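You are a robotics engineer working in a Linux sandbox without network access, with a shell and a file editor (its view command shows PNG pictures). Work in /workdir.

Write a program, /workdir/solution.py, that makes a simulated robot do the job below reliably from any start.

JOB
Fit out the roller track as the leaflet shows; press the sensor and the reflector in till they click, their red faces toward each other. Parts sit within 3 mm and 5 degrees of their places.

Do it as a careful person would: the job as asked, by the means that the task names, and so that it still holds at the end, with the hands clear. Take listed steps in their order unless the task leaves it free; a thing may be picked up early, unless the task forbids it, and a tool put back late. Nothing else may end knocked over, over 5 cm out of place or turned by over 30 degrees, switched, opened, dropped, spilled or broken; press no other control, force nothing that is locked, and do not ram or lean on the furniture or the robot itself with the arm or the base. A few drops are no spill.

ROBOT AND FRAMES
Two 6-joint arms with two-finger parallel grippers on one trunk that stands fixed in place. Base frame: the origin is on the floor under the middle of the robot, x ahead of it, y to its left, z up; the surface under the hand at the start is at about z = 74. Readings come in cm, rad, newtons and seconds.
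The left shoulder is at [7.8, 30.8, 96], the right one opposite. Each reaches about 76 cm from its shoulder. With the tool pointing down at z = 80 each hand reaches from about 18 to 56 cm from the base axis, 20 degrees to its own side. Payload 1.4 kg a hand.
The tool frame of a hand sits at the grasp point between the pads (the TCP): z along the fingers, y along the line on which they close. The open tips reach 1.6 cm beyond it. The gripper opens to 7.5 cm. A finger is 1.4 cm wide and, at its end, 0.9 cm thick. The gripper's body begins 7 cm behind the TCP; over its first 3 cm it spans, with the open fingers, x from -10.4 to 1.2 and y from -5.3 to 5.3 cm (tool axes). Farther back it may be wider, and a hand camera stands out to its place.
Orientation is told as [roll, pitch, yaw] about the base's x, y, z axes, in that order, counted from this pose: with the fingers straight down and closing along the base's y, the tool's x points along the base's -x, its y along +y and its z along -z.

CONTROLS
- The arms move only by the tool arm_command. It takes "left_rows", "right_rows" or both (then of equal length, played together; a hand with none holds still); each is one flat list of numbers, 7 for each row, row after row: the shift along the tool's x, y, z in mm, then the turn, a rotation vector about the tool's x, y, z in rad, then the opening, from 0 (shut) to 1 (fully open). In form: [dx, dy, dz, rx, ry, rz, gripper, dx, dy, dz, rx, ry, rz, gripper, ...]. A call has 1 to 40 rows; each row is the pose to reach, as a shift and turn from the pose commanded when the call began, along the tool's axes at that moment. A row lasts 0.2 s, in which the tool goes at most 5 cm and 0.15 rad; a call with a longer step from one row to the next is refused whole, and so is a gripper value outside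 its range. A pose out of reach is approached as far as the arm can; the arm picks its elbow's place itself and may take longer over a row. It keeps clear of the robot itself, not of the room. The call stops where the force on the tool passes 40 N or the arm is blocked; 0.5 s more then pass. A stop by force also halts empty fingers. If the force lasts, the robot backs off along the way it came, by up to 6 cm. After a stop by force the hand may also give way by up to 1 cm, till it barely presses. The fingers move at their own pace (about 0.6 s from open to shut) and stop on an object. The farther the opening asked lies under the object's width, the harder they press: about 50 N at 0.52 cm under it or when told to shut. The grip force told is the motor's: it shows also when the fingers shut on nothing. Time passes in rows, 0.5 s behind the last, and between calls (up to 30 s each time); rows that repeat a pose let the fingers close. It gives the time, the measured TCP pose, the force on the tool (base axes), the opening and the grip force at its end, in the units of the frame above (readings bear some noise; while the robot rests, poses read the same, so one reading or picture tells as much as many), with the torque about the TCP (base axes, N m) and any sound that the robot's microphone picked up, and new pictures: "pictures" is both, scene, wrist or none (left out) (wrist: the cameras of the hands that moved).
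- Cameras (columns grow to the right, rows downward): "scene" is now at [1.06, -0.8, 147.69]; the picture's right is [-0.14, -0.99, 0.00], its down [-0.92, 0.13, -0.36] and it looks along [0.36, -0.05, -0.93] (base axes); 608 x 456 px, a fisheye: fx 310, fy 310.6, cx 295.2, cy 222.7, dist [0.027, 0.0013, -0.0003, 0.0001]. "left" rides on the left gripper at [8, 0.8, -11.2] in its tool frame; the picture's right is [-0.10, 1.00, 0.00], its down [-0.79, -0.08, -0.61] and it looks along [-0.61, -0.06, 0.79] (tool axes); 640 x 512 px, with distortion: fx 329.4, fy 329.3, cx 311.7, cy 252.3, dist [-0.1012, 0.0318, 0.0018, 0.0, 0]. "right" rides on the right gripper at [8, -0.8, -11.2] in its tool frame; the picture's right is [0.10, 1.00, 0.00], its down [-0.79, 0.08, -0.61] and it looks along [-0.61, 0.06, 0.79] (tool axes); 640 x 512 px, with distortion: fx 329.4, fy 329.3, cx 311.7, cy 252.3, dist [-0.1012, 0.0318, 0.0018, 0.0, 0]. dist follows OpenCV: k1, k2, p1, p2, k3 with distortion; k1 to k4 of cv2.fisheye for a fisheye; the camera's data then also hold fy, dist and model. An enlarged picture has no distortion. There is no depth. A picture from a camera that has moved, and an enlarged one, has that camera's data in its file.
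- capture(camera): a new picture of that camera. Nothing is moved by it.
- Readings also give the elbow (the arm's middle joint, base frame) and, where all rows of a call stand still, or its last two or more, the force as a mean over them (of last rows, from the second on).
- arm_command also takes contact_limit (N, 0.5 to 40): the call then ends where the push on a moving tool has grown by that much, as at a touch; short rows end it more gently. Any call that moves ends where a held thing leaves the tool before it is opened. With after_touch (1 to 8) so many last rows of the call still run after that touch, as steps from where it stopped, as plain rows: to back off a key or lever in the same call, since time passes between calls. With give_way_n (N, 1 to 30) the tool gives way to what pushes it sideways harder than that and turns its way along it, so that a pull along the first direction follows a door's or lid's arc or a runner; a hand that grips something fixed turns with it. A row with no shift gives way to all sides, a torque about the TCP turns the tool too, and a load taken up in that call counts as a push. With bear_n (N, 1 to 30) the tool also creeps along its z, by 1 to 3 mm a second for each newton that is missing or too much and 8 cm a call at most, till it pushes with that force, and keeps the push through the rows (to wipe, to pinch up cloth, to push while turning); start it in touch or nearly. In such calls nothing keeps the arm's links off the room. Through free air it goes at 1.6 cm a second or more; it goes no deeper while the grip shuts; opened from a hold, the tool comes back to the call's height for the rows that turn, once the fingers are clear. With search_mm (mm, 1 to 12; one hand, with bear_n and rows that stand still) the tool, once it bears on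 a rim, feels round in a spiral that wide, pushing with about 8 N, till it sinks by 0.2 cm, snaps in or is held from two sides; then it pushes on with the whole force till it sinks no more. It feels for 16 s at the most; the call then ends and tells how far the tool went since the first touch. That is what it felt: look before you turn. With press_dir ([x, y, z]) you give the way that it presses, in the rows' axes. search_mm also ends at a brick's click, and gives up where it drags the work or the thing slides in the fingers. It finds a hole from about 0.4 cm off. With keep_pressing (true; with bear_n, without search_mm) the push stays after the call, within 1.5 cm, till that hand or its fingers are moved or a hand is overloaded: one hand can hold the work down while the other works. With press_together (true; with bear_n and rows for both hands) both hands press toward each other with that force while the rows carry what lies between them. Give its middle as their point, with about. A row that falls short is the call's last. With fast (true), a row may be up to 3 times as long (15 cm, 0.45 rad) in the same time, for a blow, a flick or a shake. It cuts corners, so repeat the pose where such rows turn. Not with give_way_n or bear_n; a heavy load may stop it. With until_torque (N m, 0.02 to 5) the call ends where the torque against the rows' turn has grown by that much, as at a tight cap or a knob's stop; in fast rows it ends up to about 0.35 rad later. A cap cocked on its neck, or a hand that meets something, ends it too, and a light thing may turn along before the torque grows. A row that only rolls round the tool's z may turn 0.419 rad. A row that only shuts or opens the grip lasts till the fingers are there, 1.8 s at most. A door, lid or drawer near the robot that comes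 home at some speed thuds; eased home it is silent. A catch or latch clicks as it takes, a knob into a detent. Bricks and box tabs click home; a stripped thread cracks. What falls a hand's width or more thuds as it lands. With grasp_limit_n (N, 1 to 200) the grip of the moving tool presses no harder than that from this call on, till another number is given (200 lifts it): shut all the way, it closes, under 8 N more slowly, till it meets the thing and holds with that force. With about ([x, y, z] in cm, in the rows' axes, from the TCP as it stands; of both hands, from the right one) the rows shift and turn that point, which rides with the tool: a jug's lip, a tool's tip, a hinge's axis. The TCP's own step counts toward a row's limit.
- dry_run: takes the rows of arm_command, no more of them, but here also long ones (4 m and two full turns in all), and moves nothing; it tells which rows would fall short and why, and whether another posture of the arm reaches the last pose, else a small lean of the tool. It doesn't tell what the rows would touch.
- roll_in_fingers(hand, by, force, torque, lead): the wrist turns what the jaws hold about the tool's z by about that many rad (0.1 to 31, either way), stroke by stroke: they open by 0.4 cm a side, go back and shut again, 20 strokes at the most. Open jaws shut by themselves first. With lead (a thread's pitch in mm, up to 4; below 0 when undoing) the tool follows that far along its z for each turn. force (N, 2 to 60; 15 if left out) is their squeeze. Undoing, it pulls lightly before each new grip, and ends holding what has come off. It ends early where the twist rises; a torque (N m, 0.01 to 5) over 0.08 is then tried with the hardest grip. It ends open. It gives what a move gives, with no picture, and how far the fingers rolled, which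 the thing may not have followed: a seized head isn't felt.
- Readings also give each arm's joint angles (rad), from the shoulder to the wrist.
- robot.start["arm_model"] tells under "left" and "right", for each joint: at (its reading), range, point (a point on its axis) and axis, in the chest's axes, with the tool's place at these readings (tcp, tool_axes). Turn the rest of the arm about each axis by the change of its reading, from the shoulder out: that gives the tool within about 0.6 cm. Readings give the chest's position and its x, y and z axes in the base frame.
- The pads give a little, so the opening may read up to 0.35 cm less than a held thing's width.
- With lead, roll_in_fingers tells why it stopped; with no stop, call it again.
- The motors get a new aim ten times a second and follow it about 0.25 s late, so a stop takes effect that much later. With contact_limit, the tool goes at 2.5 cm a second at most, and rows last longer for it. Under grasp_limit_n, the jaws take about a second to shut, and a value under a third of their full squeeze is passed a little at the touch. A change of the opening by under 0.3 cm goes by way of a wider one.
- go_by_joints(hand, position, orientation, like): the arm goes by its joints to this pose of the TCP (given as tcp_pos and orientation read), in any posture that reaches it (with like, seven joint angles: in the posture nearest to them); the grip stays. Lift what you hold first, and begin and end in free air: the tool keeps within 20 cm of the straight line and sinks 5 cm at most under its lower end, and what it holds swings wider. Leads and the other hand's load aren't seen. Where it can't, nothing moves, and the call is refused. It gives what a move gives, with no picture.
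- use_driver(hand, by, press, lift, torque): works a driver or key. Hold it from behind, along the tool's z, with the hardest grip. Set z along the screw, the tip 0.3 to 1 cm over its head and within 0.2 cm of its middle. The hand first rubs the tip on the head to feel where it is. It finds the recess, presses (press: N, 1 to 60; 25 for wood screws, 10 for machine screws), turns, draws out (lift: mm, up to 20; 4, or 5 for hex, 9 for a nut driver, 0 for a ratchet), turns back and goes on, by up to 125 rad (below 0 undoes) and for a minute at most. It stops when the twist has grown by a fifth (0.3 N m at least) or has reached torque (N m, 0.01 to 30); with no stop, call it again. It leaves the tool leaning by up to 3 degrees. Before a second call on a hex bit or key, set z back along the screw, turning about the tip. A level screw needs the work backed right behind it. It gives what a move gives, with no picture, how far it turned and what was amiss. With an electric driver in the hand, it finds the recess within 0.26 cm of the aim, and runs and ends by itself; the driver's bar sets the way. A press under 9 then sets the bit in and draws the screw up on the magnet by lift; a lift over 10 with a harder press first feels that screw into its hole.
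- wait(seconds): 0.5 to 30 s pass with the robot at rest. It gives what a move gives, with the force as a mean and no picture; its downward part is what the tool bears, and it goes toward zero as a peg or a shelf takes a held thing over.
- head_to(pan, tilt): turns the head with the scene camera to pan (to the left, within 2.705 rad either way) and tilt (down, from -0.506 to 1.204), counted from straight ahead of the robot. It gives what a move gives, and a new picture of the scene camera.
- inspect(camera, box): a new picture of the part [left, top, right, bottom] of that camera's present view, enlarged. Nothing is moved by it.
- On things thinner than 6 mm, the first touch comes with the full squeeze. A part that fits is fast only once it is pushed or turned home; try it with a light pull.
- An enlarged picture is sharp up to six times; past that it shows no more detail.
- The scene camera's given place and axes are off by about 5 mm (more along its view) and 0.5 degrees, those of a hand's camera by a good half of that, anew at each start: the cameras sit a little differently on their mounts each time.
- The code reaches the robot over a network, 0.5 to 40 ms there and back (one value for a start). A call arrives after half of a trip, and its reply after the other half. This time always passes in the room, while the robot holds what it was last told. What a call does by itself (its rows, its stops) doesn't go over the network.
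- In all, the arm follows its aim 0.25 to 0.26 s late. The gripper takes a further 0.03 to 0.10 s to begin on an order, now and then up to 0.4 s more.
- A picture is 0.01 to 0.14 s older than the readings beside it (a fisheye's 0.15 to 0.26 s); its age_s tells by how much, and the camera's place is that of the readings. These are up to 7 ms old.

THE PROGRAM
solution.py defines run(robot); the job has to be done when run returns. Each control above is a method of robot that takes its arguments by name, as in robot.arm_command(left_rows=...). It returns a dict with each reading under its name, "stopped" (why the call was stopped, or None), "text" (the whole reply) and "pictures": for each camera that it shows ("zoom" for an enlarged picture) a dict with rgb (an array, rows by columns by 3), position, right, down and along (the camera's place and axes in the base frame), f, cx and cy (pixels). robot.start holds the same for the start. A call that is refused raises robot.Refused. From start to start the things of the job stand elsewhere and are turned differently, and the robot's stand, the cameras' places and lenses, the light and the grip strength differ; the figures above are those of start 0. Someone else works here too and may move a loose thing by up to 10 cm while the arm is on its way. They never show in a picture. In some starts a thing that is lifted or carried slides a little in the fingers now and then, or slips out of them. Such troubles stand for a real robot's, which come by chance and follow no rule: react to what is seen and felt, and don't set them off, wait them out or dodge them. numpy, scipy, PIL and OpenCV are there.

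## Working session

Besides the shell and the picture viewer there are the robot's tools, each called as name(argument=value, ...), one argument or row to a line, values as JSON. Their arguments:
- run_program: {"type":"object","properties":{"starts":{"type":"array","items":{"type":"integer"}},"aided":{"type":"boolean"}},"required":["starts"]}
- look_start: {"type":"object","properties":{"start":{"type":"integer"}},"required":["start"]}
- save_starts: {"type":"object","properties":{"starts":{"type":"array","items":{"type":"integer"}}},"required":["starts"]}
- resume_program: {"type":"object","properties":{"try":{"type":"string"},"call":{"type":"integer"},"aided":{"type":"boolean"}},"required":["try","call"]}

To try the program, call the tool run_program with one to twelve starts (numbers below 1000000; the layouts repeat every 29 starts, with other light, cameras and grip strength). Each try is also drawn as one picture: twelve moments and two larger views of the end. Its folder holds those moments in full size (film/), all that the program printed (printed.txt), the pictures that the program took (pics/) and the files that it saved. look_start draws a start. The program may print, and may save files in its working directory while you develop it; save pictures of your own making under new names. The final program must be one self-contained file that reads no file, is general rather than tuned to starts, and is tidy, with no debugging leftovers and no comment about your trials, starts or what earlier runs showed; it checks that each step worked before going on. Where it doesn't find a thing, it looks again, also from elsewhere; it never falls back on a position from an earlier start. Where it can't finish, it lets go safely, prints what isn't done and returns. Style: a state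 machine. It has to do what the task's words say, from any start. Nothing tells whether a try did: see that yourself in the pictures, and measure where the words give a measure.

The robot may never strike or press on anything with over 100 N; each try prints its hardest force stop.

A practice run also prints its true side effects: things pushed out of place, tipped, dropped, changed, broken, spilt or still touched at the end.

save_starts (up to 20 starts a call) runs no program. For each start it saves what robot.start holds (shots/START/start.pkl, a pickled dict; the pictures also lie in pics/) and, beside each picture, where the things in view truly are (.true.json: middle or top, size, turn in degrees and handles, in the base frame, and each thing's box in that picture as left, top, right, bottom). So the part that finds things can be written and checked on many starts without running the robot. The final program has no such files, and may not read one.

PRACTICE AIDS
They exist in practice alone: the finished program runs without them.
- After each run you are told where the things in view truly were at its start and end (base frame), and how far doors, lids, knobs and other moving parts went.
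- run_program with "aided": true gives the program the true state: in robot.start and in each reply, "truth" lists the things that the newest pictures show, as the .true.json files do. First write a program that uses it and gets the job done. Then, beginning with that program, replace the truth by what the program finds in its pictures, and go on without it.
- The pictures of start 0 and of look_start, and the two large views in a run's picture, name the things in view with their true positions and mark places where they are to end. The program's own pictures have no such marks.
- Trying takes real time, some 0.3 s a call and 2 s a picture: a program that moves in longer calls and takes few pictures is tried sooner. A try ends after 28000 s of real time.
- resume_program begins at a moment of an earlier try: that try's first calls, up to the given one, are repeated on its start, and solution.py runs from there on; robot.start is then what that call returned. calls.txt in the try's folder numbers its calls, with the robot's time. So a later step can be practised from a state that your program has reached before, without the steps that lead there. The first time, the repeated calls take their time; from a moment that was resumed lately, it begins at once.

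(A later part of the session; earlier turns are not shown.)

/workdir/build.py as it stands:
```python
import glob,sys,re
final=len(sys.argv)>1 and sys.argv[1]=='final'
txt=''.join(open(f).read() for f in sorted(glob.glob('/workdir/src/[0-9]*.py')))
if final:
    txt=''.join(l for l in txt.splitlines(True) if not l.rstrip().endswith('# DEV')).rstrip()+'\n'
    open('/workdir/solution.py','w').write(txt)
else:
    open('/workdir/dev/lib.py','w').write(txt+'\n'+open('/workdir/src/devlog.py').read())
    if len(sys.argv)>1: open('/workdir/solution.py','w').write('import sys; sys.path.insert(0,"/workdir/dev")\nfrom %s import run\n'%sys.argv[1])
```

```bash
cd /workdir && cat src/50_bench.py; cp -r src /tmp/src_ctx7
```

```text
# ------------------------------------------------------------------------ parts and the bench


class Kind:
    """A sort of part. Its frame has the world's axes when it sits in its place.

    entry: how far above its place it is just clear of the track. twins: turns that leave the part
    as it is. holds: ways to grip it, each (tool x, width, pad points with their costs, depths);
    a pad point lies `depth` beyond the TCP. berths: its poses in the holder strip.
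    """

    def __init__(self, name, shape, paint, places, entry, twins, holds, berths=()):
        self.name, self.shape, self.paint, self.entry = name, shape, paint, entry
        self.places, self.berths = [pose(at) for at in places], berths
        self.twins = pose(axes=turn(np.array(twins) * DEG))
        self.rolls, self.clicks = name.endswith("roller"), name in ("sensor", "reflector")
        self.body = shape.solids[0].corners
        self.middle = self.body.mean(0)
        self.radius = np.linalg.norm(shape.corners - self.middle, axis=1).max()
        self.cloud = shape.points[::max(1, len(shape.points) // 300)]
        self.rests = [np.eye(3)] if self.rolls else self.stable_attitudes()
        self.grips, self.widths, grip_costs = (np.array(column) for column in zip(*self.list_grips(holds)))
        # A pick is a turn of the part's frame and a grip. A roller may be taken from any side.
        spins = np.array([0, -7, 7, -14, 14, -20, 20, -26, 26, -32, 32] if self.rolls else [0])
        self.turns = (self.twins[:, None] @ pose(axes=turn(np.outer(spins * DEG, X)))).reshape(-1, 4, 4)
        self.pick_costs = np.add.outer(np.tile((spins / 8) ** 2, len(twins)), grip_costs)
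        self.picks = np.transpose(np.unravel_index(np.argsort(self.pick_costs, axis=None), self.pick_costs.shape))

    def stable_attitudes(self):
        """The ways it can lie on a level surface; the first is upright."""
        hull, rests = ConvexHull(self.shape.corners), [np.eye(3)]
        for plane in hull.equations[np.argsort(hull.equations[:, 3] + hull.equations[:, :3] @ self.middle)[::-1]]:
            down, height = plane[:3], -(plane[:3] @ self.middle + plane[3])
            known = max(-(rest @ twin[:3, :3] @ down)[2] for rest in rests for twin in self.twins) > 0.99
            if not known and height < 2.5 and (hull.equations @ np.r_[self.middle + height * down, 1]).max() < 1e-6:
                rests.append(Rotation.align_vectors([-Z], [down])[0].as_matrix())
        return rests

    def list_grips(self, holds):
        for forward, width, pads, depths in holds:
            upright = np.c_[forward, np.cross(-Z, forward), -Z]
            for (rank, pad), depth, pitch in itertools.product(pads, depths, span(-60, 60, 7.5) * DEG):
                grip = pose(pad, upright @ turn(Y * pitch)) @ pose(-Z * depth)
                bite = (TIP - depth) * np.cos(pitch) + 0.65 * abs(np.sin(pitch))
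                if bite > 0.05 and not self.shape.holds(place(grip, finger_points(width + 0.3) + 0.35 * Z)).any():
                    yield grip, width, rank + 7 * max(0.85 - bite, 0) ** 2 + 0.8 * (depth - depths[0]) + (pitch / 0.52) ** 2

    def settled(self, frame):
        """The twin of a pose that has the part's z uppermost."""
        if self.rolls:
            side = unit(np.cross(Z, frame[:3, 0]))
            return pose(frame[:3, 3], np.c_[frame[:3, 0], side, np.cross(frame[:3, 0], side)])
        return max(frame @ self.twins, key=lambda twin: round(twin[2, 2], 3))

    def offset(self, frame, goal):
        """How far the farthest corner of the part is from where it would be at the goal."""
        misses = place(self.settled(frame) @ self.twins, self.body) - place(goal, self.body)
        return np.linalg.norm(misses, axis=-1).max(1).min()

    def level(self, frame):
        """The nearest attitude in which the part rests on a level surface."""
        ups = np.array([rest[2] for rest in self.rests]) @ self.twins[:, :3, :3] @ frame[:3, :3].T
        up = max(ups.reshape(-1, 3), key=lambda up: up[2])
        return Rotation.align_vectors([Z], [up])[0].as_matrix() @ frame[:3, :3]

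    def lying(self, attitude, spots):
        """Poses with this attitude and the part's middle over spots on its support."""
        lift = -place(pose(axes=attitude), self.shape.corners)[:, 2].min()
        return pose(spots + Z * lift - attitude @ self.middle * (1, 1, 0), attitude)


TIP = 1.65
FINGER_STEPS = [((0.55, TIP), (-0.65, 0.7), 0.88), ((-1.2, 0.55), (-3.15, 0.85), 1.0),
                ((-2.95, -1.2), (-5.05, 0.85), 1.8), ((-4.7, -2.95), (-7.87, 0.85), 2.2), ((-7.0, -4.7), (-10.4, 0.85), 2.2)]


@functools.lru_cache(maxsize=None)
def finger_points(width):
    """Points on the edges of the space that the fingers take up, in the tool frame."""
    rows = []
    for (top, bottom), ends, thickness in FINGER_STEPS:
        sides, step = np.array([0, thickness]) + width / 2, 0.45 - 0.2 * min(bottom, 0)
        rows += [lattice(span(*ends, step), sides, [bottom]), lattice(ends, span(*sides, step), [bottom]),
                 lattice(ends, sides, span(top, bottom, step))]
    points = np.unique(np.vstack(rows).round(3), axis=0)
    return np.vstack([points, points * (1, -1, 1)])


BODY_POINTS = np.vstack([lattice(span(-10.4, 1.2, 1.5), span(-5.3, 5.3, 1.5), [-7.0]),
                         lattice([-10.4, -6.5, -2.6, 1.2], span(-5.3, 5.3, 1.8), [-8.5, -10.0]),
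                         lattice(span(6.2, 9.8, 1.2), span(-2.4, 2.4, 1.6), [-10.3, -12.0, -14.0]),
                         lattice(span(1.0, 5.0, 1.4), [-2.0, 0.0, 2.0], [-11.5])]
                        + [ring((-4.4, 0, z), 3.8, count=12) for z in span(-11, -23, 2)])

HALF_TURNS = [(0, 0, 0), (0, 0, 180), (0, 180, 0), (180, 0, 0)]
ROLLER_HOLDS = [(-X, 2.2, [(0.8 * abs(x), (x, 0, 0)) for x in span(-3.3, 3.3, 0.83)], (0.8, 0.95, 1.1, 1.25, 1.4, 1.55, 1.75))]
ROLLER_PLACES = [(0, y, 4.47) for y in NOTCHES]
BRAKE = Kind("brake roller", roller_shape("red"), "red", [ROLLER_PLACES[k] for k in (5, 2)], 1.35, HALF_TURNS[:2], ROLLER_HOLDS)
STEEL = Kind("steel roller", roller_shape("steel"), "steel", [ROLLER_PLACES[k] for k in (6, 4, 3, 1, 0)], 1.35, HALF_TURNS[:2], ROLLER_HOLDS)
GUIDE = Kind("side guide", guide_shape(), "yellow", [(x, 1.3, RAIL_TOP + 0.9) for x in (5.2, -5.2)], 1.2, HALF_TURNS,
             [(-Y, 1.6, [(0, (0, -3.2, 0)), (0.2, (0, -4.2, 0)), (0.8, (0, -5.4, 0)), (2.5, (0, -7, 0))], (1.05, 1.2, 1.35, 1.6))])
STOP = Kind("end stop", stop_shape(), "orange", [(0, STOP_SLOT, 5.75)], 2.75, HALF_TURNS[:2],
            [(-X, 0.8, [(0.5 * abs(x), (x, 0, 1.6)) for x in (0, -1.5, 1.5, -3, 3)], (0.0, 0.7, 1.3))])
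SENSOR = Kind("sensor", sensor_shape(), "blue", [(-SOCKET_X, SOCKET_Y, POST_TOP)], 1.05, HALF_TURNS[:1],
              [(way, 1.95, [(2.5 * abs(x) + 2 * (z - 2) ** 2, x * way + z * Z) for x in (0, -0.55, 0.55) for z in (2.0, 2.4, 2.8)], (0.6, 0.9, 1.2, 1.5))
               for way in (X, -X, Y, -Y)], [pose(SENSOR_HOLDER, turn(Z * yaw * DEG)) for yaw in (0, 90, 180, 270)])
REFLECTOR = Kind("reflector", reflector_shape(), "white", [(SOCKET_X, SOCKET_Y, POST_TOP)], 1.0, HALF_TURNS[:1],
                 [(way, width, [(2 * abs(x) + 2 * (z - 2.5) ** 2, x * way + z * Z) for x in shifts for z in (2.5, 3.2)], (0.3, 0.7, 1.15, 1.5, 1.8))
                  for way, width, shifts in ((X, 2.96, [0]), (-X, 2.96, [0]), (Y, 1.05, [0, -0.9, 0.9]), (-Y, 1.05, [0, -0.9, 0.9]))],
                 [pose(REFLECTOR_HOLDER, turn(Z * yaw * DEG)) for yaw in (0, 180)])
KINDS = [BRAKE, STEEL, GUIDE, STOP, SENSOR, REFLECTOR]


class Part:
    """A part on the bench. `seat` is its place in the track, once it sits there."""

    def __init__(self, kind, frame, merit):
        self.kind, self.pose, self.merit, self.seat = kind, kind.settled(frame), merit, None
        self.face_known = kind is not REFLECTOR

    @property
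    def middle(self):
        return place(self.pose, self.kind.middle[None])[0]

    @property
    def thing(self):
        return self.pose, self.kind.shape.solids

    @property
    def in_track(self):
        x, y, _ = place(self.pose, self.kind.cloud).T
        return bool(((np.abs(x) < 5.3) & (np.abs(y) < 15.3)).any())

    def overlaps(self, other):
        cores = [place(inverse(b.pose) @ a.pose, (a.kind.cloud + a.kind.middle) / 2) for a, b in ((self, other), (other, self))]
        return other.kind.shape.holds(cores[0]).mean() + self.kind.shape.holds(cores[1]).mean() > 0.05

    def tell_face(self, view):
        """The reflector's front and back have one outline; see which of them is red."""
        both = self.pose @ pose(axes=turn([0 * Z, np.pi * Z]))
        scores = [paint_match(view, self.kind.shape, frame) for frame in both]
        if not self.face_known and abs(scores[0] - scores[1]) > 0.14:
            self.pose, self.face_known = both[np.argmax(scores)], True


class Relief:
    """The height of everything on the bench, on a grid."""

    CELL, ORIGIN, SIZE = 0.1, np.array([-36.0, -76.0]), (860, 1570)

    def __init__(self, things, under=None):
        self.heights = np.zeros(self.SIZE, np.float32) if under is None else under.heights.copy()
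        self.grown = {0: self.heights}
        for frame, solids in things:
            for solid in solids:
                cells = (place(frame, solid.corners)[:, :2] - self.ORIGIN) / self.CELL
                (a, b), (c, d) = np.clip([np.floor(cells.min(0)), np.ceil(cells.max(0)) + 1], 0, self.SIZE).astype(int)
                points = lattice(np.arange(a, c), np.arange(b, d), [0])[:, :2] * self.CELL + self.ORIGIN
                normals = solid.normals @ frame[:3, :3].T
                rise = np.where(np.abs(normals[:, 2]) < 1e-6, 1e-6, normals[:, 2])
                levels = (normals @ frame[:3, 3] - solid.offsets + 0.01 - points @ normals[:, :2].T) / rise
                top, bottom = levels[:, rise > 0].min(1), levels[:, rise < 0].max(1)
                window = self.heights[a:c, b:d]
                np.maximum(window, np.where(top > bottom, top, 0).reshape(window.shape), out=window)

    def widened(self, margin):
        """The greatest height within about `margin` around each cell."""
        if margin not in self.grown:
            cells = round(margin / self.CELL)
            square = round(0.4 * cells)
            heights = cv2.dilate(self.heights, np.ones((2 * square + 1,) * 2, np.uint8))
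            self.grown[margin] = cv2.dilate(heights, cv2.getStructuringElement(cv2.MORPH_CROSS, (3, 3)), iterations=cells - square)
        return self.grown[margin]

    def under(self, points, margin=0.0):
        return sample(self.widened(margin), ((points[..., :2] - self.ORIGIN) / self.CELL)[..., ::-1], cv2.INTER_NEAREST)

    def clearance(self, frames, points, margin):
        """For each frame, the least height of its points over the relief."""
        if not frames.size:
            return np.zeros(0)
        rows = (pose(np.r_[-self.ORIGIN, 0]) @ frames.reshape(-1, 4, 4) / self.CELL).astype(np.float32)
        x, y, z = (rows[:, k].copy() @ np.c_[points, np.ones(len(points))].T.astype(np.float32) for k in range(3))
        return (z * self.CELL - cv2.remap(self.widened(margin), y, x, cv2.INTER_NEAREST)).min(1).reshape(frames.shape[:-2])


@functools.lru_cache(maxsize=1)
def fitted_track(seats):
    """The fixtures together with the bodies of seated parts, given as pairs of kind and position."""
    return Shape(FIXTURES.solids + [Solid(kind.body + at, smooth=kind.rolls) for kind, at in seats], step=0.4)


class Bench:
    """What is known to stand on the bench."""

    def __init__(self, leaflet):
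        self.parts = []
        self.leaflet = leaflet
        self.fixed = Relief([(np.eye(4), FIXTURES.solids + PALLET + NEXT_BENCH), (leaflet, LEAFLET_BULK)])

    def loose(self, kind=None):
        return [part for part in self.parts if part.seat is None and kind in (None, part.kind)]

    def open_places(self, kind):
        return [goal for goal in kind.places if not any(goal is part.seat for part in self.parts)]

    def missing(self, kind):
        return len(kind.places) - sum(part.kind is kind for part in self.parts)

    def things(self, *but):
        return [part.thing for part in self.parts if part not in but]

    def blockers(self, *but):
        return self.things(*but) + [(np.eye(4), TRACK_BULK), (self.leaflet, LEAFLET.solids)]

    def relief(self, *but):
        return Relief(self.things(*but), self.fixed)

    def landmarks(self):
        return fitted_track(tuple((part.kind, tuple(part.seat[:3, 3])) for part in self.parts if part.seat is not None))

    def explain(self, view):
        shapes = [(np.eye(4), self.landmarks()), (np.eye(4), BENCH_TOP), (self.leaflet, LEAFLET)]
        return view.explain(shapes, [place(self.leaflet, LEAFLET.corners), PALLET[0].corners])

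    def supports(self, view, fallen):
        """Sets of spots in view on which a part may lie. One that has fallen may also lie on the rollers."""
        spots = lattice(span(BENCH_X[0] + 0.5, BENCH_X[1], 0.3), span(BENCH_Y[0] + 0.5, BENCH_Y[1], 0.3), [0])
        spots = spots[view.shows(spots + Z, slack=np.inf)]
        heights = self.relief(*self.loose()).under(spots, 0.4)
        spots[:, 2] = np.where((heights > 0.9) & (np.abs(spots[:, 1]) > 20) & (spots[:, 1] < 50), 0.6, heights)
        on_top = spots[(np.abs(spots[:, 0]) < 6) & (np.abs(spots[:, 1]) < 16)] * (1, 1, 0) + Z * (RAIL_TOP - 0.3)
        return [spots[heights < 1.9]] + [on_top] * fallen

    def find(self, view, kind, fallen=False):
        """All that looks like a part of this kind in the view, the likeliest first."""
        circle = 2 * np.pi / (1 + (len(kind.twins) > 1 and not (fallen and kind is STOP)))
        yaws = turn(np.outer(span(0, circle, min(0.26, 0.55 / kind.radius))[:-1], Z))
        painted = np.maximum(view.paint(kind.paint), view.paint("glass") * kind.clicks)
        found = []
        for spots, rest in itertools.product(self.supports(view, fallen), kind.rests if fallen else kind.rests[:1]):
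            heights = place(kind.lying(rest, np.zeros(3)), kind.body)[:, 2]
            likely = spots[sample(painted, view.project(spots + Z * heights.max())[0]) > 0.65]
            for start in search(view, kind.shape, likely + Z * heights.mean(), yaws @ rest, 8 + 5 * len(kind.places), kind.middle):
                result = fit(view, kind.shape, start, resting_spread(kind, start, 0.4, 5, fallen), (5, 4, 3, 2, 2))
                found.append(Part(kind, result.pose, result.merit))
        found = distinct([part for part in found if not self.printed(part)], 0.07)[:3 + len(kind.places)]
        for part in found:
            result = fit_either(view, kind.shape, self.beliefs(part, view.eye), 800)
            part.pose, part.merit = kind.settled(result.pose), result.merit
            part.tell_face(view)
            self.rest(part, view.eye)
        return distinct(found, 0.1)

    def printed(self, part):
        """Whether the part would lie within the leaflet, and so is only one of its pictures."""
        depth, side, _ = local(self.leaflet, part.middle)
        return depth > -0.3 and abs(side) < 21

    def beliefs(self, part, eye):
        """How a part may lie: level on what is under it, if that is flat, or else askew."""
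        kind, sight = part.kind, eye - part.middle
        attitude = kind.level(part.pose)
        level = pose(part.middle - attitude @ kind.middle, attitude)
        points = place(level, np.vstack([kind.shape.corners, kind.shape.points]))
        soles = points[points[:, 2] < points[:, 2].min() + 0.05]
        beliefs = [(part.pose, resting_spread(kind, part.pose, 0.4, 4, askew=True))]
        for height in np.unique(self.fixed.under(soles).round(1))[::-1]:
            rise = height - soles[0, 2]
            if abs(rise) < 0.75 and np.mean(self.fixed.under(soles + sight / sight[2] * rise) > height - 0.1) > 0.45:
                return [(pose(sight / sight[2] * rise) @ level, spread([0.4, 0.4, 0.06], [0.5, 0.5, 4]))] + beliefs
        return beliefs

    def rest(self, part, eye):
        """If the part seems a little in or over its support, move it along the line of sight."""
        points = place(part.pose, np.vstack([part.kind.shape.corners, part.kind.shape.points]))
        depths = self.fixed.under(points) - points[:, 2]
        depth, sight = depths[depths < 0.35].max(initial=-1), eye - part.middle
        if depth > -0.25:
            part.pose = pose(sight / sight[2] * depth) @ part.pose


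def fit_part(view, kind, beliefs, tries=2400):
    """Fit a part from close by.

    The reflector's white turns dark in the hand's shadow. A guide's long edges fit anywhere along it, so its holes are sought.
    """
    view.least_paint = 0.7 * (kind is REFLECTOR)
    found = fit_either(view, kind.shape, beliefs, tries)
    if kind is GUIDE:
        slides = np.outer(span(-10.5, 10.5, 0.1), found.pose[:3, 1])
        top, darkness = 0.9 * np.sign(local(found.pose, view.eye)[2]), 0
        for y in (-10, 10):
            core, rim = (place(found.pose, ring((0, y, top), radius, count=8)) + slides[:, None] for radius in (0.15, 0.55))
            inside, outside = (sample(view.tones, view.project(points)[0])[..., 0] for points in (core, rim))
            darkness += np.maximum(1 - inside.mean(1) / (outside.min(1) + 1), 0) * view.shows(rim).all(1)
        if darkness.max() > darkness[len(slides) // 2] + 0.15:
            slid = fit_widely(view, kind.shape, pose(slides[darkness.argmax()]) @ found.pose, beliefs[0][1], tries)
            return slid if slid.merit > 0.9 * found.merit else found
    return found


def distinct(parts, least):
    """The parts with some merit, the likeliest first, without those that overlap a likelier one."""
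    kept = []
    for part in sorted(parts, key=lambda part: -part.merit * min(part.kind.radius, 5) ** 0.3):
        if part.merit > least and not any(part.overlaps(other) for other in kept):
            kept.append(part)
    return kept


def resting_spread(kind, frame, shift, degrees, askew=False):
    """The doubt about a part that rests on something, given the doubt about its place and heading."""
    slope, height = (8, 0.5) if askew else (4, 0.3) if kind.rolls else (1.5, 0.15)
    if kind.rolls:
        return spread([shift, shift, height], [1, slope, degrees], kind.settled(frame)[:3, :3])
    return spread([shift, shift, height], [slope, slope, degrees])
```

```bash
cd /workdir && ls runs | tail -20; ls runs/027_start7 runs/027_start7/film; grep -n "" runs/027_start7/log.txt | sed -n '/f10[5-9]/,$p' | head -60 | cut -c1-220; cat dev/show.py
```

```text
020_start6
021_start1
021_start10
021_start5
021_start8
022_start1
023_start10
023_start5
024_start1
024_start12
024_start8
024_start9
025_start8
026_start8
027_start0
027_start11
027_start13
027_start14
027_start3
027_start7
runs/027_start7:
calls.txt
dbg
film
film.png
log.txt
pics
printed.txt
solution.py

runs/027_start7/film:
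00_0s.png
01_34s.png
02_75s.png
03_101s.png
04_126s.png
05_161s.png
06_218s.png
07_277s.png
08_345s.png
09_427s.png
10_562s.png
11_608s.png
482:  f105 locate e0.75 p1.00 s0.24 at[0.00 0.04 -0.00][0.1 -0.0 0.0] sd[0.008 0.006 0.009]
483:  f106 held steel roller e0.72 p0.86 s0.41 at[0.02 -10.69 4.54][0.2 -0.0 -0.1] sd[0.069 0.013 0.070]
484:  # seen [-0.02 -0.01 -0.07][-0.2 0.0 0.1]
485:== release call 311 t 555 real 402
486:  c312 r n3  at[-0.11 -10.72 5.45] lag[0.03 0.03 -0.23] w2.04 F[-0 -0 1] 
487:  c313 r n4  at[-0.12 -10.69 5.45] lag[0.04 -0.00 -0.23] w3.22 F[-1 -1 1] 
488:  c314 r n13  at[-0.24 -10.77 10.23] lag[0.16 0.08 0.50] w3.22 F[0 0 -1] 
489:== check call 314 t 562 real 404
490:  f107 locate e0.76 p1.00 s0.33 at[-0.01 -0.04 0.05][-0.0 -0.1 0.1] sd[0.008 0.005 0.010]
491:  f108 part steel roller e0.84 p1.00 s0.72 at[0.05 -10.68 4.50][-0.0 0.1 0.0] sd[0.037 0.010 0.053]
492:  # placed [-0.05 -0.02 -0.03][0.0 -0.1 -0.0]
493:== choose call 315 t 562 real 406
494:  MOVE steel roller left from [25.5 28.4 1.1] to [0.0 -2.7 4.5] cost 33.4 tilt 27/7 spin 25 pad [-2.5 0.0] depth 1.55 gap 0.12/0.50
495:== approach call 315 t 562 real 408
496:  c316 r n20  at[-39.93 -54.41 25.50] lag[0.15 0.26 0.08] w3.22 F[1 -5 2] 
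497:  c317 l n31  at[22.75 32.38 9.06] lag[-0.02 -0.22 -0.28] w2.44 F[8 0 -0] 
498:  f109 locate e0.58 p1.00 s0.14 at[0.29 -0.02 -0.23][0.4 -0.3 -0.2] sd[0.048 0.031 0.075]
499:  f110 part steel roller e0.09 p0.11 s0.82 at[26.93 28.30 2.25][-0.2 0.3 69.9] sd[0.169 0.248 0.334]
500:== seek call 318 t 576 real 415
501:  # PRECAUTION ('seek', <lib.Part object at 0x7f0ab3e3bb70>)
502:  c319 l n32  at[19.05 30.54 10.83] lag[0.06 0.14 0.42] w7.50 F[4 -1 0] 
503:  f111 locate e0.72 p1.00 s0.08 at[0.30 0.07 0.11][-0.1 -0.2 0.2] sd[0.041 0.015 0.161]
504:  f112 part steel roller e0.04 p0.00 s1.00 at[25.43 28.45 1.05][0.0 -0.0 71.3] sd[0.095 0.186 0.060]
505:  # SETBACK the steel roller is not where it was seen
506:== survey call 320 t 584 real 421
507:  c321 l n21  at[-37.90 56.02 25.48] lag[-0.24 -0.16 0.25] w7.50 F[1 -4 -3] 
508:  f113 survey sid [5.4 -31.6 0.9] m0.77; sid [6.4 -26.4 0.9] m0.72; end [10.0 -38.5 5.0] m0.67; ste [30.8 29.1 1.1] m0.66; sen [-10.2 -12.0 2.6] m0.73; ref [-11.7 -40.2 2.9] m0.63
509:== calibrate call 330 t 592 real 441
510:== look_around call 330 t 592 real 441
511:== choose call 330 t 592 real 441
512:  # SETBACK no steel roller can be gripped
513:== survey call 330 t 592 real 446
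514:  f114 survey sid [5.4 -31.6 0.9] m0.77; sid [6.4 -26.4 0.9] m0.73; end [10.0 -38.5 5.0] m0.67; ste [30.8 29.1 1.1] m0.66; sen [-10.2 -12.0 2.6] m0.73; ref [-11.7 -40.2 2.9] m0.64
515:== calibrate call 339 t 607 real 468
516:== look_around call 339 t 607 real 468
517:== choose call 339 t 607 real 468
518:  # GIVE UP no steel roller can be gripped
519:== give_up call 339 t 607 real 472
520:== finish call 339 t 607 real 472
# show.py RUN n n n ... [-c] crop to the fitted shape; [-r] raw without dots -> pics/show.png
from tk import *
def rec(run,n): return pickle.load(open(sorted(glob.glob(f'/workdir/runs/{run}*'))[0]+'/dbg/f%03d.pkl'%int(n),'rb'))
def view(d):
    v=View(dict(rgb=cv2.imdecode(d['jpg'],1),f=d['f'],cx=d['centre'][0],cy=d['centre'][1]),d['camera'],d['tint']); v.nearness=cv2.imdecode(d['near'],-1).astype(np.float32)/1000; v.void=9.*(v.nearness>8).astype(np.float32); return v
if __name__=='__main__':
    a=[x for x in sys.argv[1:] if x[0]!='-']; ims=[]; S=next((int(x[2:]) for x in sys.argv if x.startswith('-s')),480)
    for n in a[1:]:
        run=a[0]
        if ':' in n: run,n=n.split(':')
        d=rec(run,n); im=cv2.imdecode(d['jpg'],1); uv=d['uv']; lo=np.zeros(2,int)
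        if '-c' in sys.argv and len(uv):
            lo=np.maximum(uv.min(0)-35,0).astype(int); hi=(uv.max(0)+35).astype(int); im=im[lo[1]:hi[1],lo[0]:hi[0]]
        k=S/max(im.shape[:2]); im=cv2.resize(im,None,fx=k,fy=k,interpolation=cv2.INTER_AREA if k<1 else cv2.INTER_CUBIC)
        if '-r' not in sys.argv:
            for u,w in (uv-lo+.5)*k-.5: cv2.circle(im,(int(u*16),int(w*16)),9,(255,0,255),-1,cv2.LINE_AA,4)
        cv2.putText(im,'%s %s'%(n,d['name']),(3,12),0,.45,(255,255,0)); ims.append(im)
    save('show.png',tile(ims,min(len(ims),max(1,1500//S))))
```

```bash
cd /workdir && python dev/show.py 027_start7 109 110 111 112 -r -s640; grep -n "survey\|MOVE" runs/027_start7/log.txt | cut -c1-400
```

```text
7:== survey call 5 t 9 real 17
8:  f003 survey bra [-6.4 20.9 1.1] m0.78; sid [5.4 -31.6 0.9] m0.77; ste [-4.2 35.7 1.7] m0.77; bra [2.2 18.1 1.9] m0.76; ste [9.3 29.3 1.7] m0.73; sid [6.4 -26.4 0.9] m0.73; ste [7.9 45.1 1.4] m0.69; end [10.0 -38.5 5.0] m0.68; ste [25.5 28.4 1.1] m0.63; ste [-8.5 43.8 1.6] m0.63; sen [-10.2 -12.0 2.6] m0.73; ref [-11.7 -40.2 2.9] m0.63
31:  MOVE brake roller left from [2.2 18.1 1.9] to [0.0 5.3 4.5] cost 1.7 tilt 0/0 spin 0 pad [0.0 0.0] depth 0.95 gap 1.30/1.30
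98:  MOVE brake roller left from [-6.5 21.0 1.0] to [0.0 -6.7 4.5] cost 7.8 tilt 22/22 spin 0 pad [-0.8 0.0] depth 1.75 gap 0.80/1.30
162:  MOVE steel roller left from [-8.5 43.8 1.6] to [0.0 -2.7 4.5] cost 4.1 tilt 6/15 spin 0 pad [0.0 0.0] depth 1.10 gap 1.30/0.50
226:  MOVE steel roller left from [-4.2 35.7 1.7] to [0.0 13.3 4.5] cost 3.6 tilt 7/7 spin 0 pad [0.0 0.0] depth 1.10 gap 1.30/1.30
291:  MOVE steel roller left from [7.8 45.1 1.6] to [0.0 1.3 4.5] cost 4.3 tilt 2/7 spin 0 pad [0.0 0.0] depth 1.10 gap 1.30/0.50
358:  MOVE steel roller left from [9.3 29.3 1.7] to [0.0 9.3 4.5] cost 5.0 tilt 15/15 spin 0 pad [0.8 0.0] depth 1.10 gap 1.30/0.50
428:  MOVE steel roller right from [0.0 -2.7 4.5] to [0.0 -10.7 4.5] cost 41.3 tilt 7/7 spin 0 pad [0.0 0.0] depth 0.95 gap 0.50/0.50
494:  MOVE steel roller left from [25.5 28.4 1.1] to [0.0 -2.7 4.5] cost 33.4 tilt 27/7 spin 25 pad [-2.5 0.0] depth 1.55 gap 0.12/0.50
506:== survey call 320 t 584 real 421
508:  f113 survey sid [5.4 -31.6 0.9] m0.77; sid [6.4 -26.4 0.9] m0.72; end [10.0 -38.5 5.0] m0.67; ste [30.8 29.1 1.1] m0.66; sen [-10.2 -12.0 2.6] m0.73; ref [-11.7 -40.2 2.9] m0.63
513:== survey call 330 t 592 real 446
514:  f114 survey sid [5.4 -31.6 0.9] m0.77; sid [6.4 -26.4 0.9] m0.73; end [10.0 -38.5 5.0] m0.67; ste [30.8 29.1 1.1] m0.66; sen [-10.2 -12.0 2.6] m0.73; ref [-11.7 -40.2 2.9] m0.64
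```

View /workdir/pics/show.png

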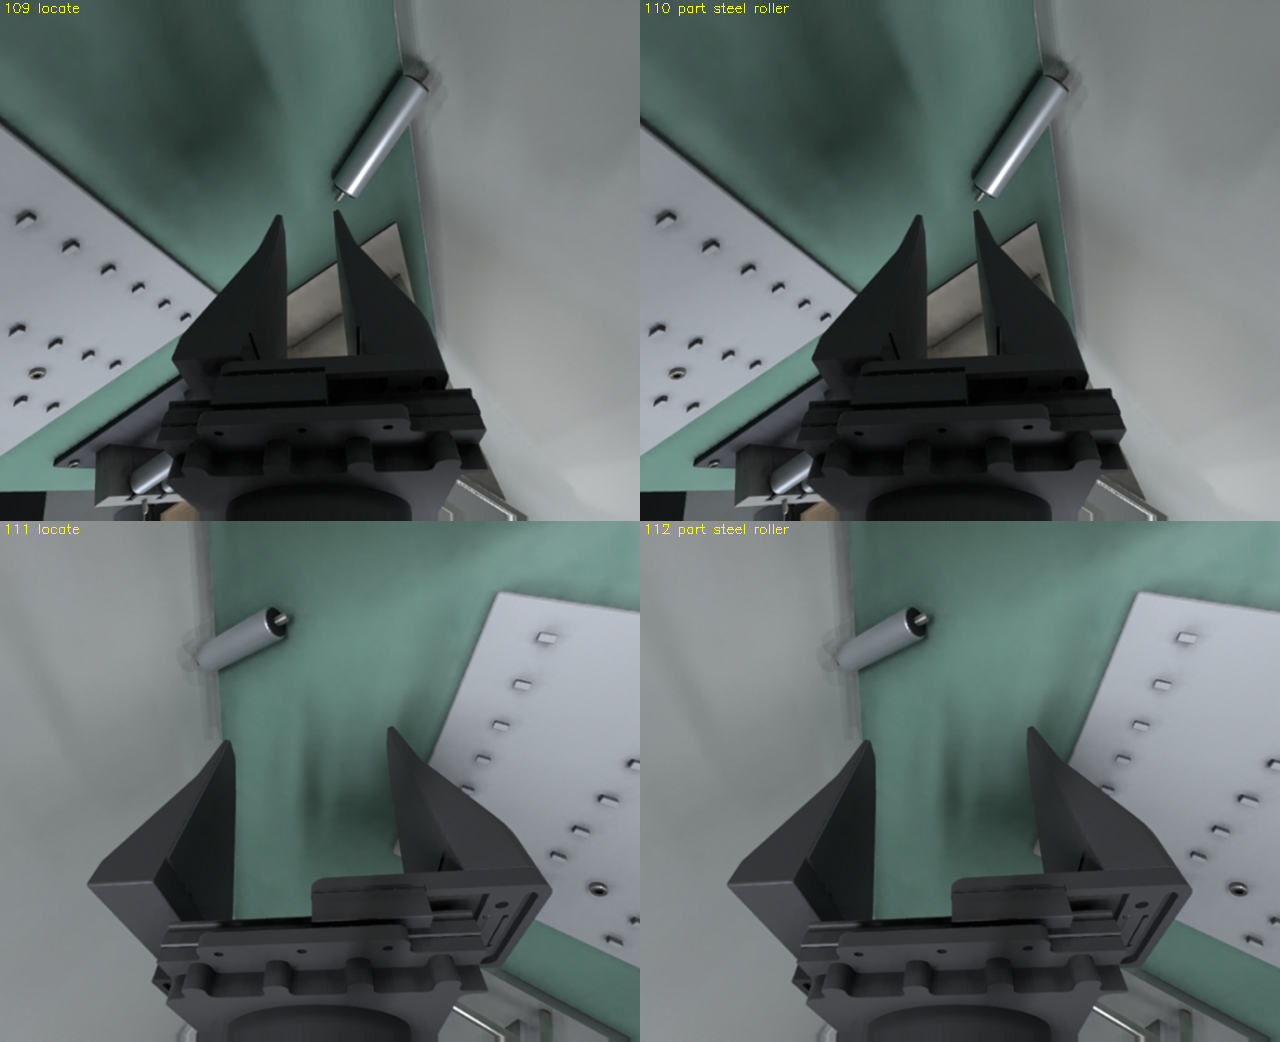

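```bash
cd /workdir && python -c "
import cv2,numpy as np,glob
fs=sorted(glob.glob('runs/027_start7/film/*.png'))
ims=[cv2.imread(f) for f in fs]
print(ims[0].shape)
sel=[0,3,6,8,9,10]
out=[cv2.resize(ims[i],(640,int(640*ims[0].shape[0]/ims[0].shape[1]))) for i in sel]
for o,i in zip(out,sel): cv2.putText(o,fs[i][-12:],(5,15),0,.5,(0,0,255))
cv2.imwrite('pics/film7.png',np.vstack([np.hstack(out[:2]),np.hstack(out[2:4]),np.hstack(out[4:])]))
"; cat dev/top.py; ls dev/*.pkl shots
```

```text
(400, 640, 3)
from plan_test import *
def topview(B,x0=-17,x1=30,y0=-50,y1=55,k=5):
    R=B.relief(); P=lattice(np.arange(x1,x0,-1/k),np.arange(y1,y0,-1/k),[0]).reshape(len(np.arange(x1,x0,-1/k)),-1,3)
    h=R.under(P); im=np.dstack([np.clip(90+h*20,0,255)]*3).astype(np.uint8)
    col={'red':(230,40,40),'steel':(90,200,255),'yellow':(240,220,0),'orange':(255,130,0),'blue':(0,0,255),'white':(255,0,255)}
    for p in B.parts:
        m=Relief([p.thing]).under(P)>0; im[m]=col[p.kind.paint]
    return im
if __name__=='__main__':
    ims=[]
    for s in range(15):
        B,arms=scene(s); im=topview(B,k=4.7); cv2.putText(im,'%d x%.0f y%.0f'%(s,-arms[0].base[0,3],-arms[0].base[1,3]),(3,14),0,.5,(0,255,0)); ims.append(im)
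    save('show.png',tile(ims,3))
dev/bench0.pkl
dev/bench1.pkl
dev/bench10.pkl
dev/bench11.pkl
dev/bench12.pkl
dev/bench13.pkl
dev/bench14.pkl
dev/bench2.pkl
dev/bench3.pkl
dev/bench4.pkl
dev/bench5.pkl
dev/bench6.pkl
dev/bench7.pkl
dev/bench8.pkl
dev/bench9.pkl
dev/cal3.pkl
dev/heads.pkl
dev/poses0.pkl

shots:
0
1
10
11
12
13
14
2
3
4
5
6
7
8
9
```

View /workdir/pics/film7.png

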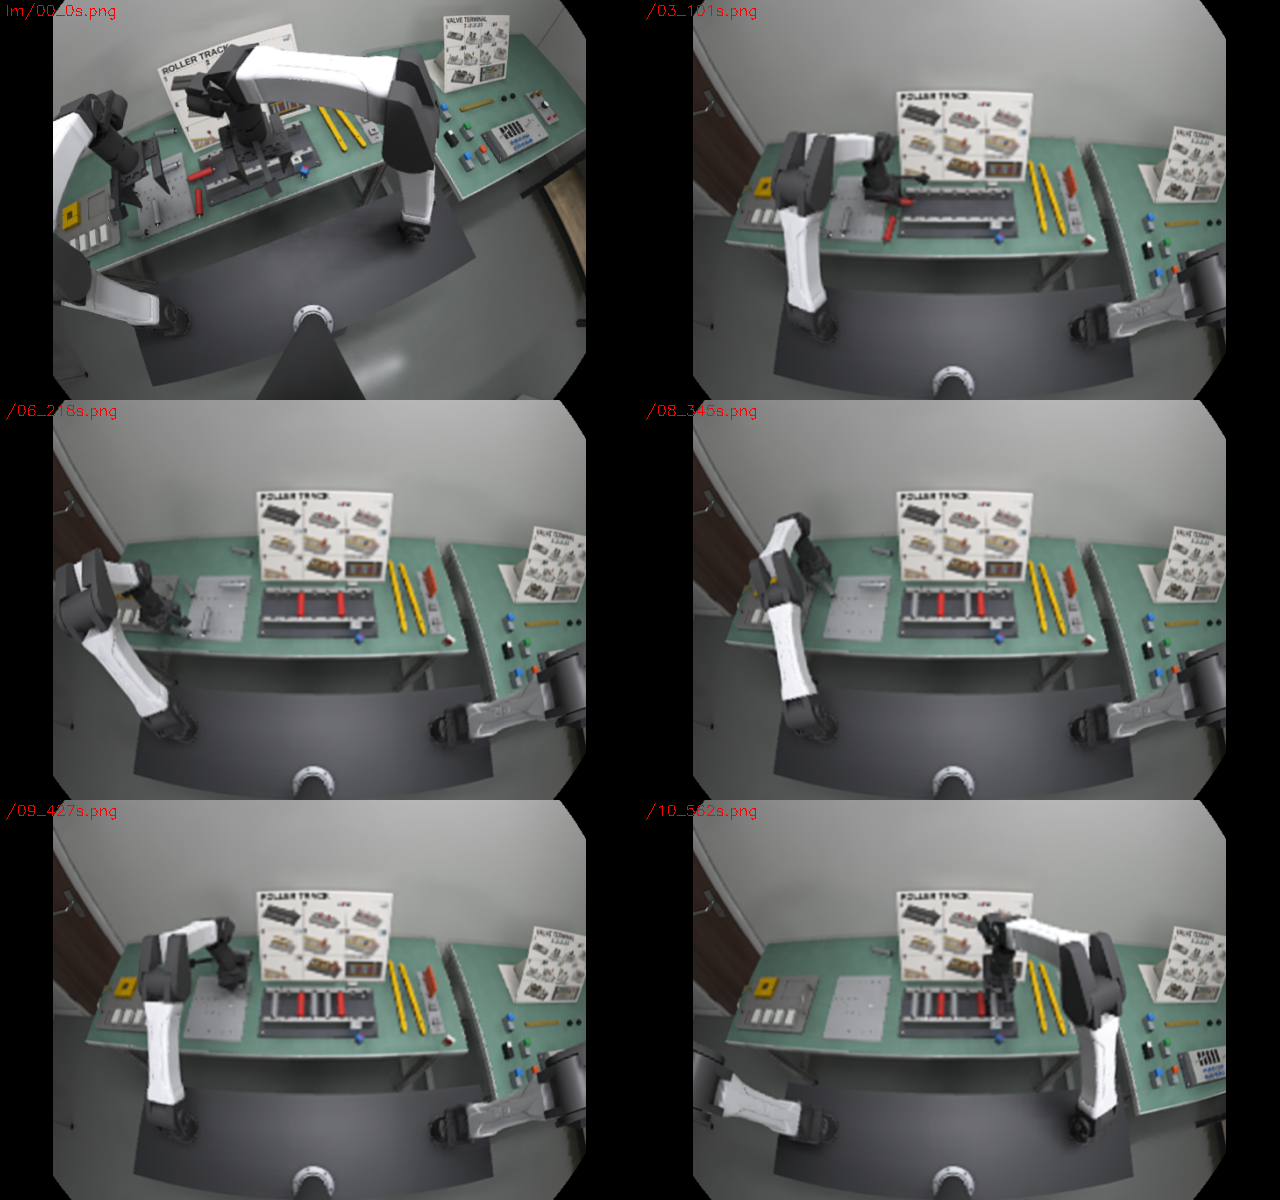

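```bash
cd /workdir && python build.py && python dev/top.py && cat dev/plan_test.py && grep -n "BENCH_X\|NEXT_BENCH\|LEAFLET_BULK\|PALLET" src/20_shapes.py && sed -n '/def roller_shape/,/^def /p' src/20_shapes.py
```

```text
from tk import *
import lib
class R: pass
def scene(s):
    leaf,parts,c=load(f'/workdir/dev/bench{s}.pkl'); r=R(); r.start=data(s)['start']; arms=[Arm(r,h) for h in('left','right')]
    for a in arms: a.base=pose(-np.r_[c[:2],74])
    B=Bench(leaf); B.parts=[Part(p.kind,p.pose,p.merit) for p in parts if p.merit>.29]
    for p in B.parts: B.rest(p,np.r_[1-c[0],-c[1],73])
    return B,arms
def go(B,arm,tool,part,L,what):
    j,room=arm.solve(tool)
    if room<=0: return False
    load_=place(arm.held,part.kind.cloud[::3]) if part else np.zeros((0,3))
    legs=plan_route(arm,j,B.relief(*[part]*(part is not None)),load_)
    if legs is not None: arm.aim=arm.joints=j
    return legs is not None
def routes(B,arms,m,L):
    arm=m.arm
    for o in arms:
        if o is not arm and abs(o.aim-o.PARKED).max()>.2:
            if plan_route(o,o.PARKED,B.relief(),np.zeros((0,3))) is None: L.append('  NO PARK')
            o.aim=o.joints=o.PARKED
    arm.held=None; arm.opening=m.width+2*m.gap; arm.reply=dict(arm.reply); arm.reply[arm.side+'_width']=arm.opening
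    if not any(go(B,arm,m.over_source(h),None,L,'a') for h in (7,5,3.5)): L.append('  NO APPROACH'); LOG.move(m)
    arm.held=inverse(m.grip); arm.opening=0; arm.reply[arm.side+'_width']=m.width; arm.aim=arm.joints=arm.solve(raised(m.over_source(0),2.0))[0]
    e=m.part.kind.entry if m.seat is not None else .5
    if not any(go(B,arm,raised(m.target@m.grip,e+h),m.part,L,'c') for h in (2,1.2,.5)): L.append('  NO CARRY'); LOG.move(m)
    arm.held=None; arm.opening=m.width+2*m.release_gap; arm.aim=arm.joints=arm.solve(raised(m.target@m.grip,5.))[0]
if __name__=='__main__':
  for s in map(int,sys.argv[1:]):
    B,arms=scene(s); P=Planner(B,arms); t0=time.time(); [setattr(a,'aim',a.PARKED) for a in arms]; L=[]; LOG.w=L.append
    for k in KINDS:
        for tries in range(12):
            if not B.open_places(k) or not B.loose(k): break
            m=P.next_move(k)
            if m is None: L.append('  FAIL %s %s'%(k.name,B.loose(k)[0].middle)); B.parts.remove(B.loose(k)[0]); continue
            if m.cost>6.5 or m.seat is None or m.part.seat is not None: LOG.move(m)
            routes(B,arms,m,L)
            m.part.pose=m.part.kind.settled(m.target); m.part.seat=m.seat
    print(s,'%.0fs'%(time.time()-t0)); print('\n'.join(L).replace('  MOVE',''),flush=True)
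164:PALLET = [Solid(box((-9.1, 15.3), (51.4, 80), (0, 1.25))), Solid(box((-3.0, 10), (52.5, 54.5), (0, 5.5))), Solid(box((-8.5, 14.5), (54.5, 80), (0, 4.0)))]
165:NEXT_BENCH = [Solid(box((-35, 45), (-75, -53), (0, 5.5)))]
167:LEAFLET_BULK = [Solid(box((-0.1, 20), 21.2, (0, 0)), box((14.5, 20), 21.2, (26.5, 26.5)))]
168:BENCH_X, BENCH_Y = (-15.1, 40.0), (-48.5, 62.0)
def roller_shape(paint):
    solids = [rod([(-4.0, 1.05), (-3.95, 1.1), (3.95, 1.1), (4.0, 1.05)], paint, count=32)]
    for end in (-1, 1):
        solids += [rod([(end * 4.0, 0.935), (end * 4.13, 0.935), (end * 4.18, 0.885)], "black", count=24),
                   rod([(end * 4.18, 0.3), (end * 5.03, 0.3), (end * 5.08, 0.25)], None, count=12)]
    return Shape(solids)


def guide_shape():
```

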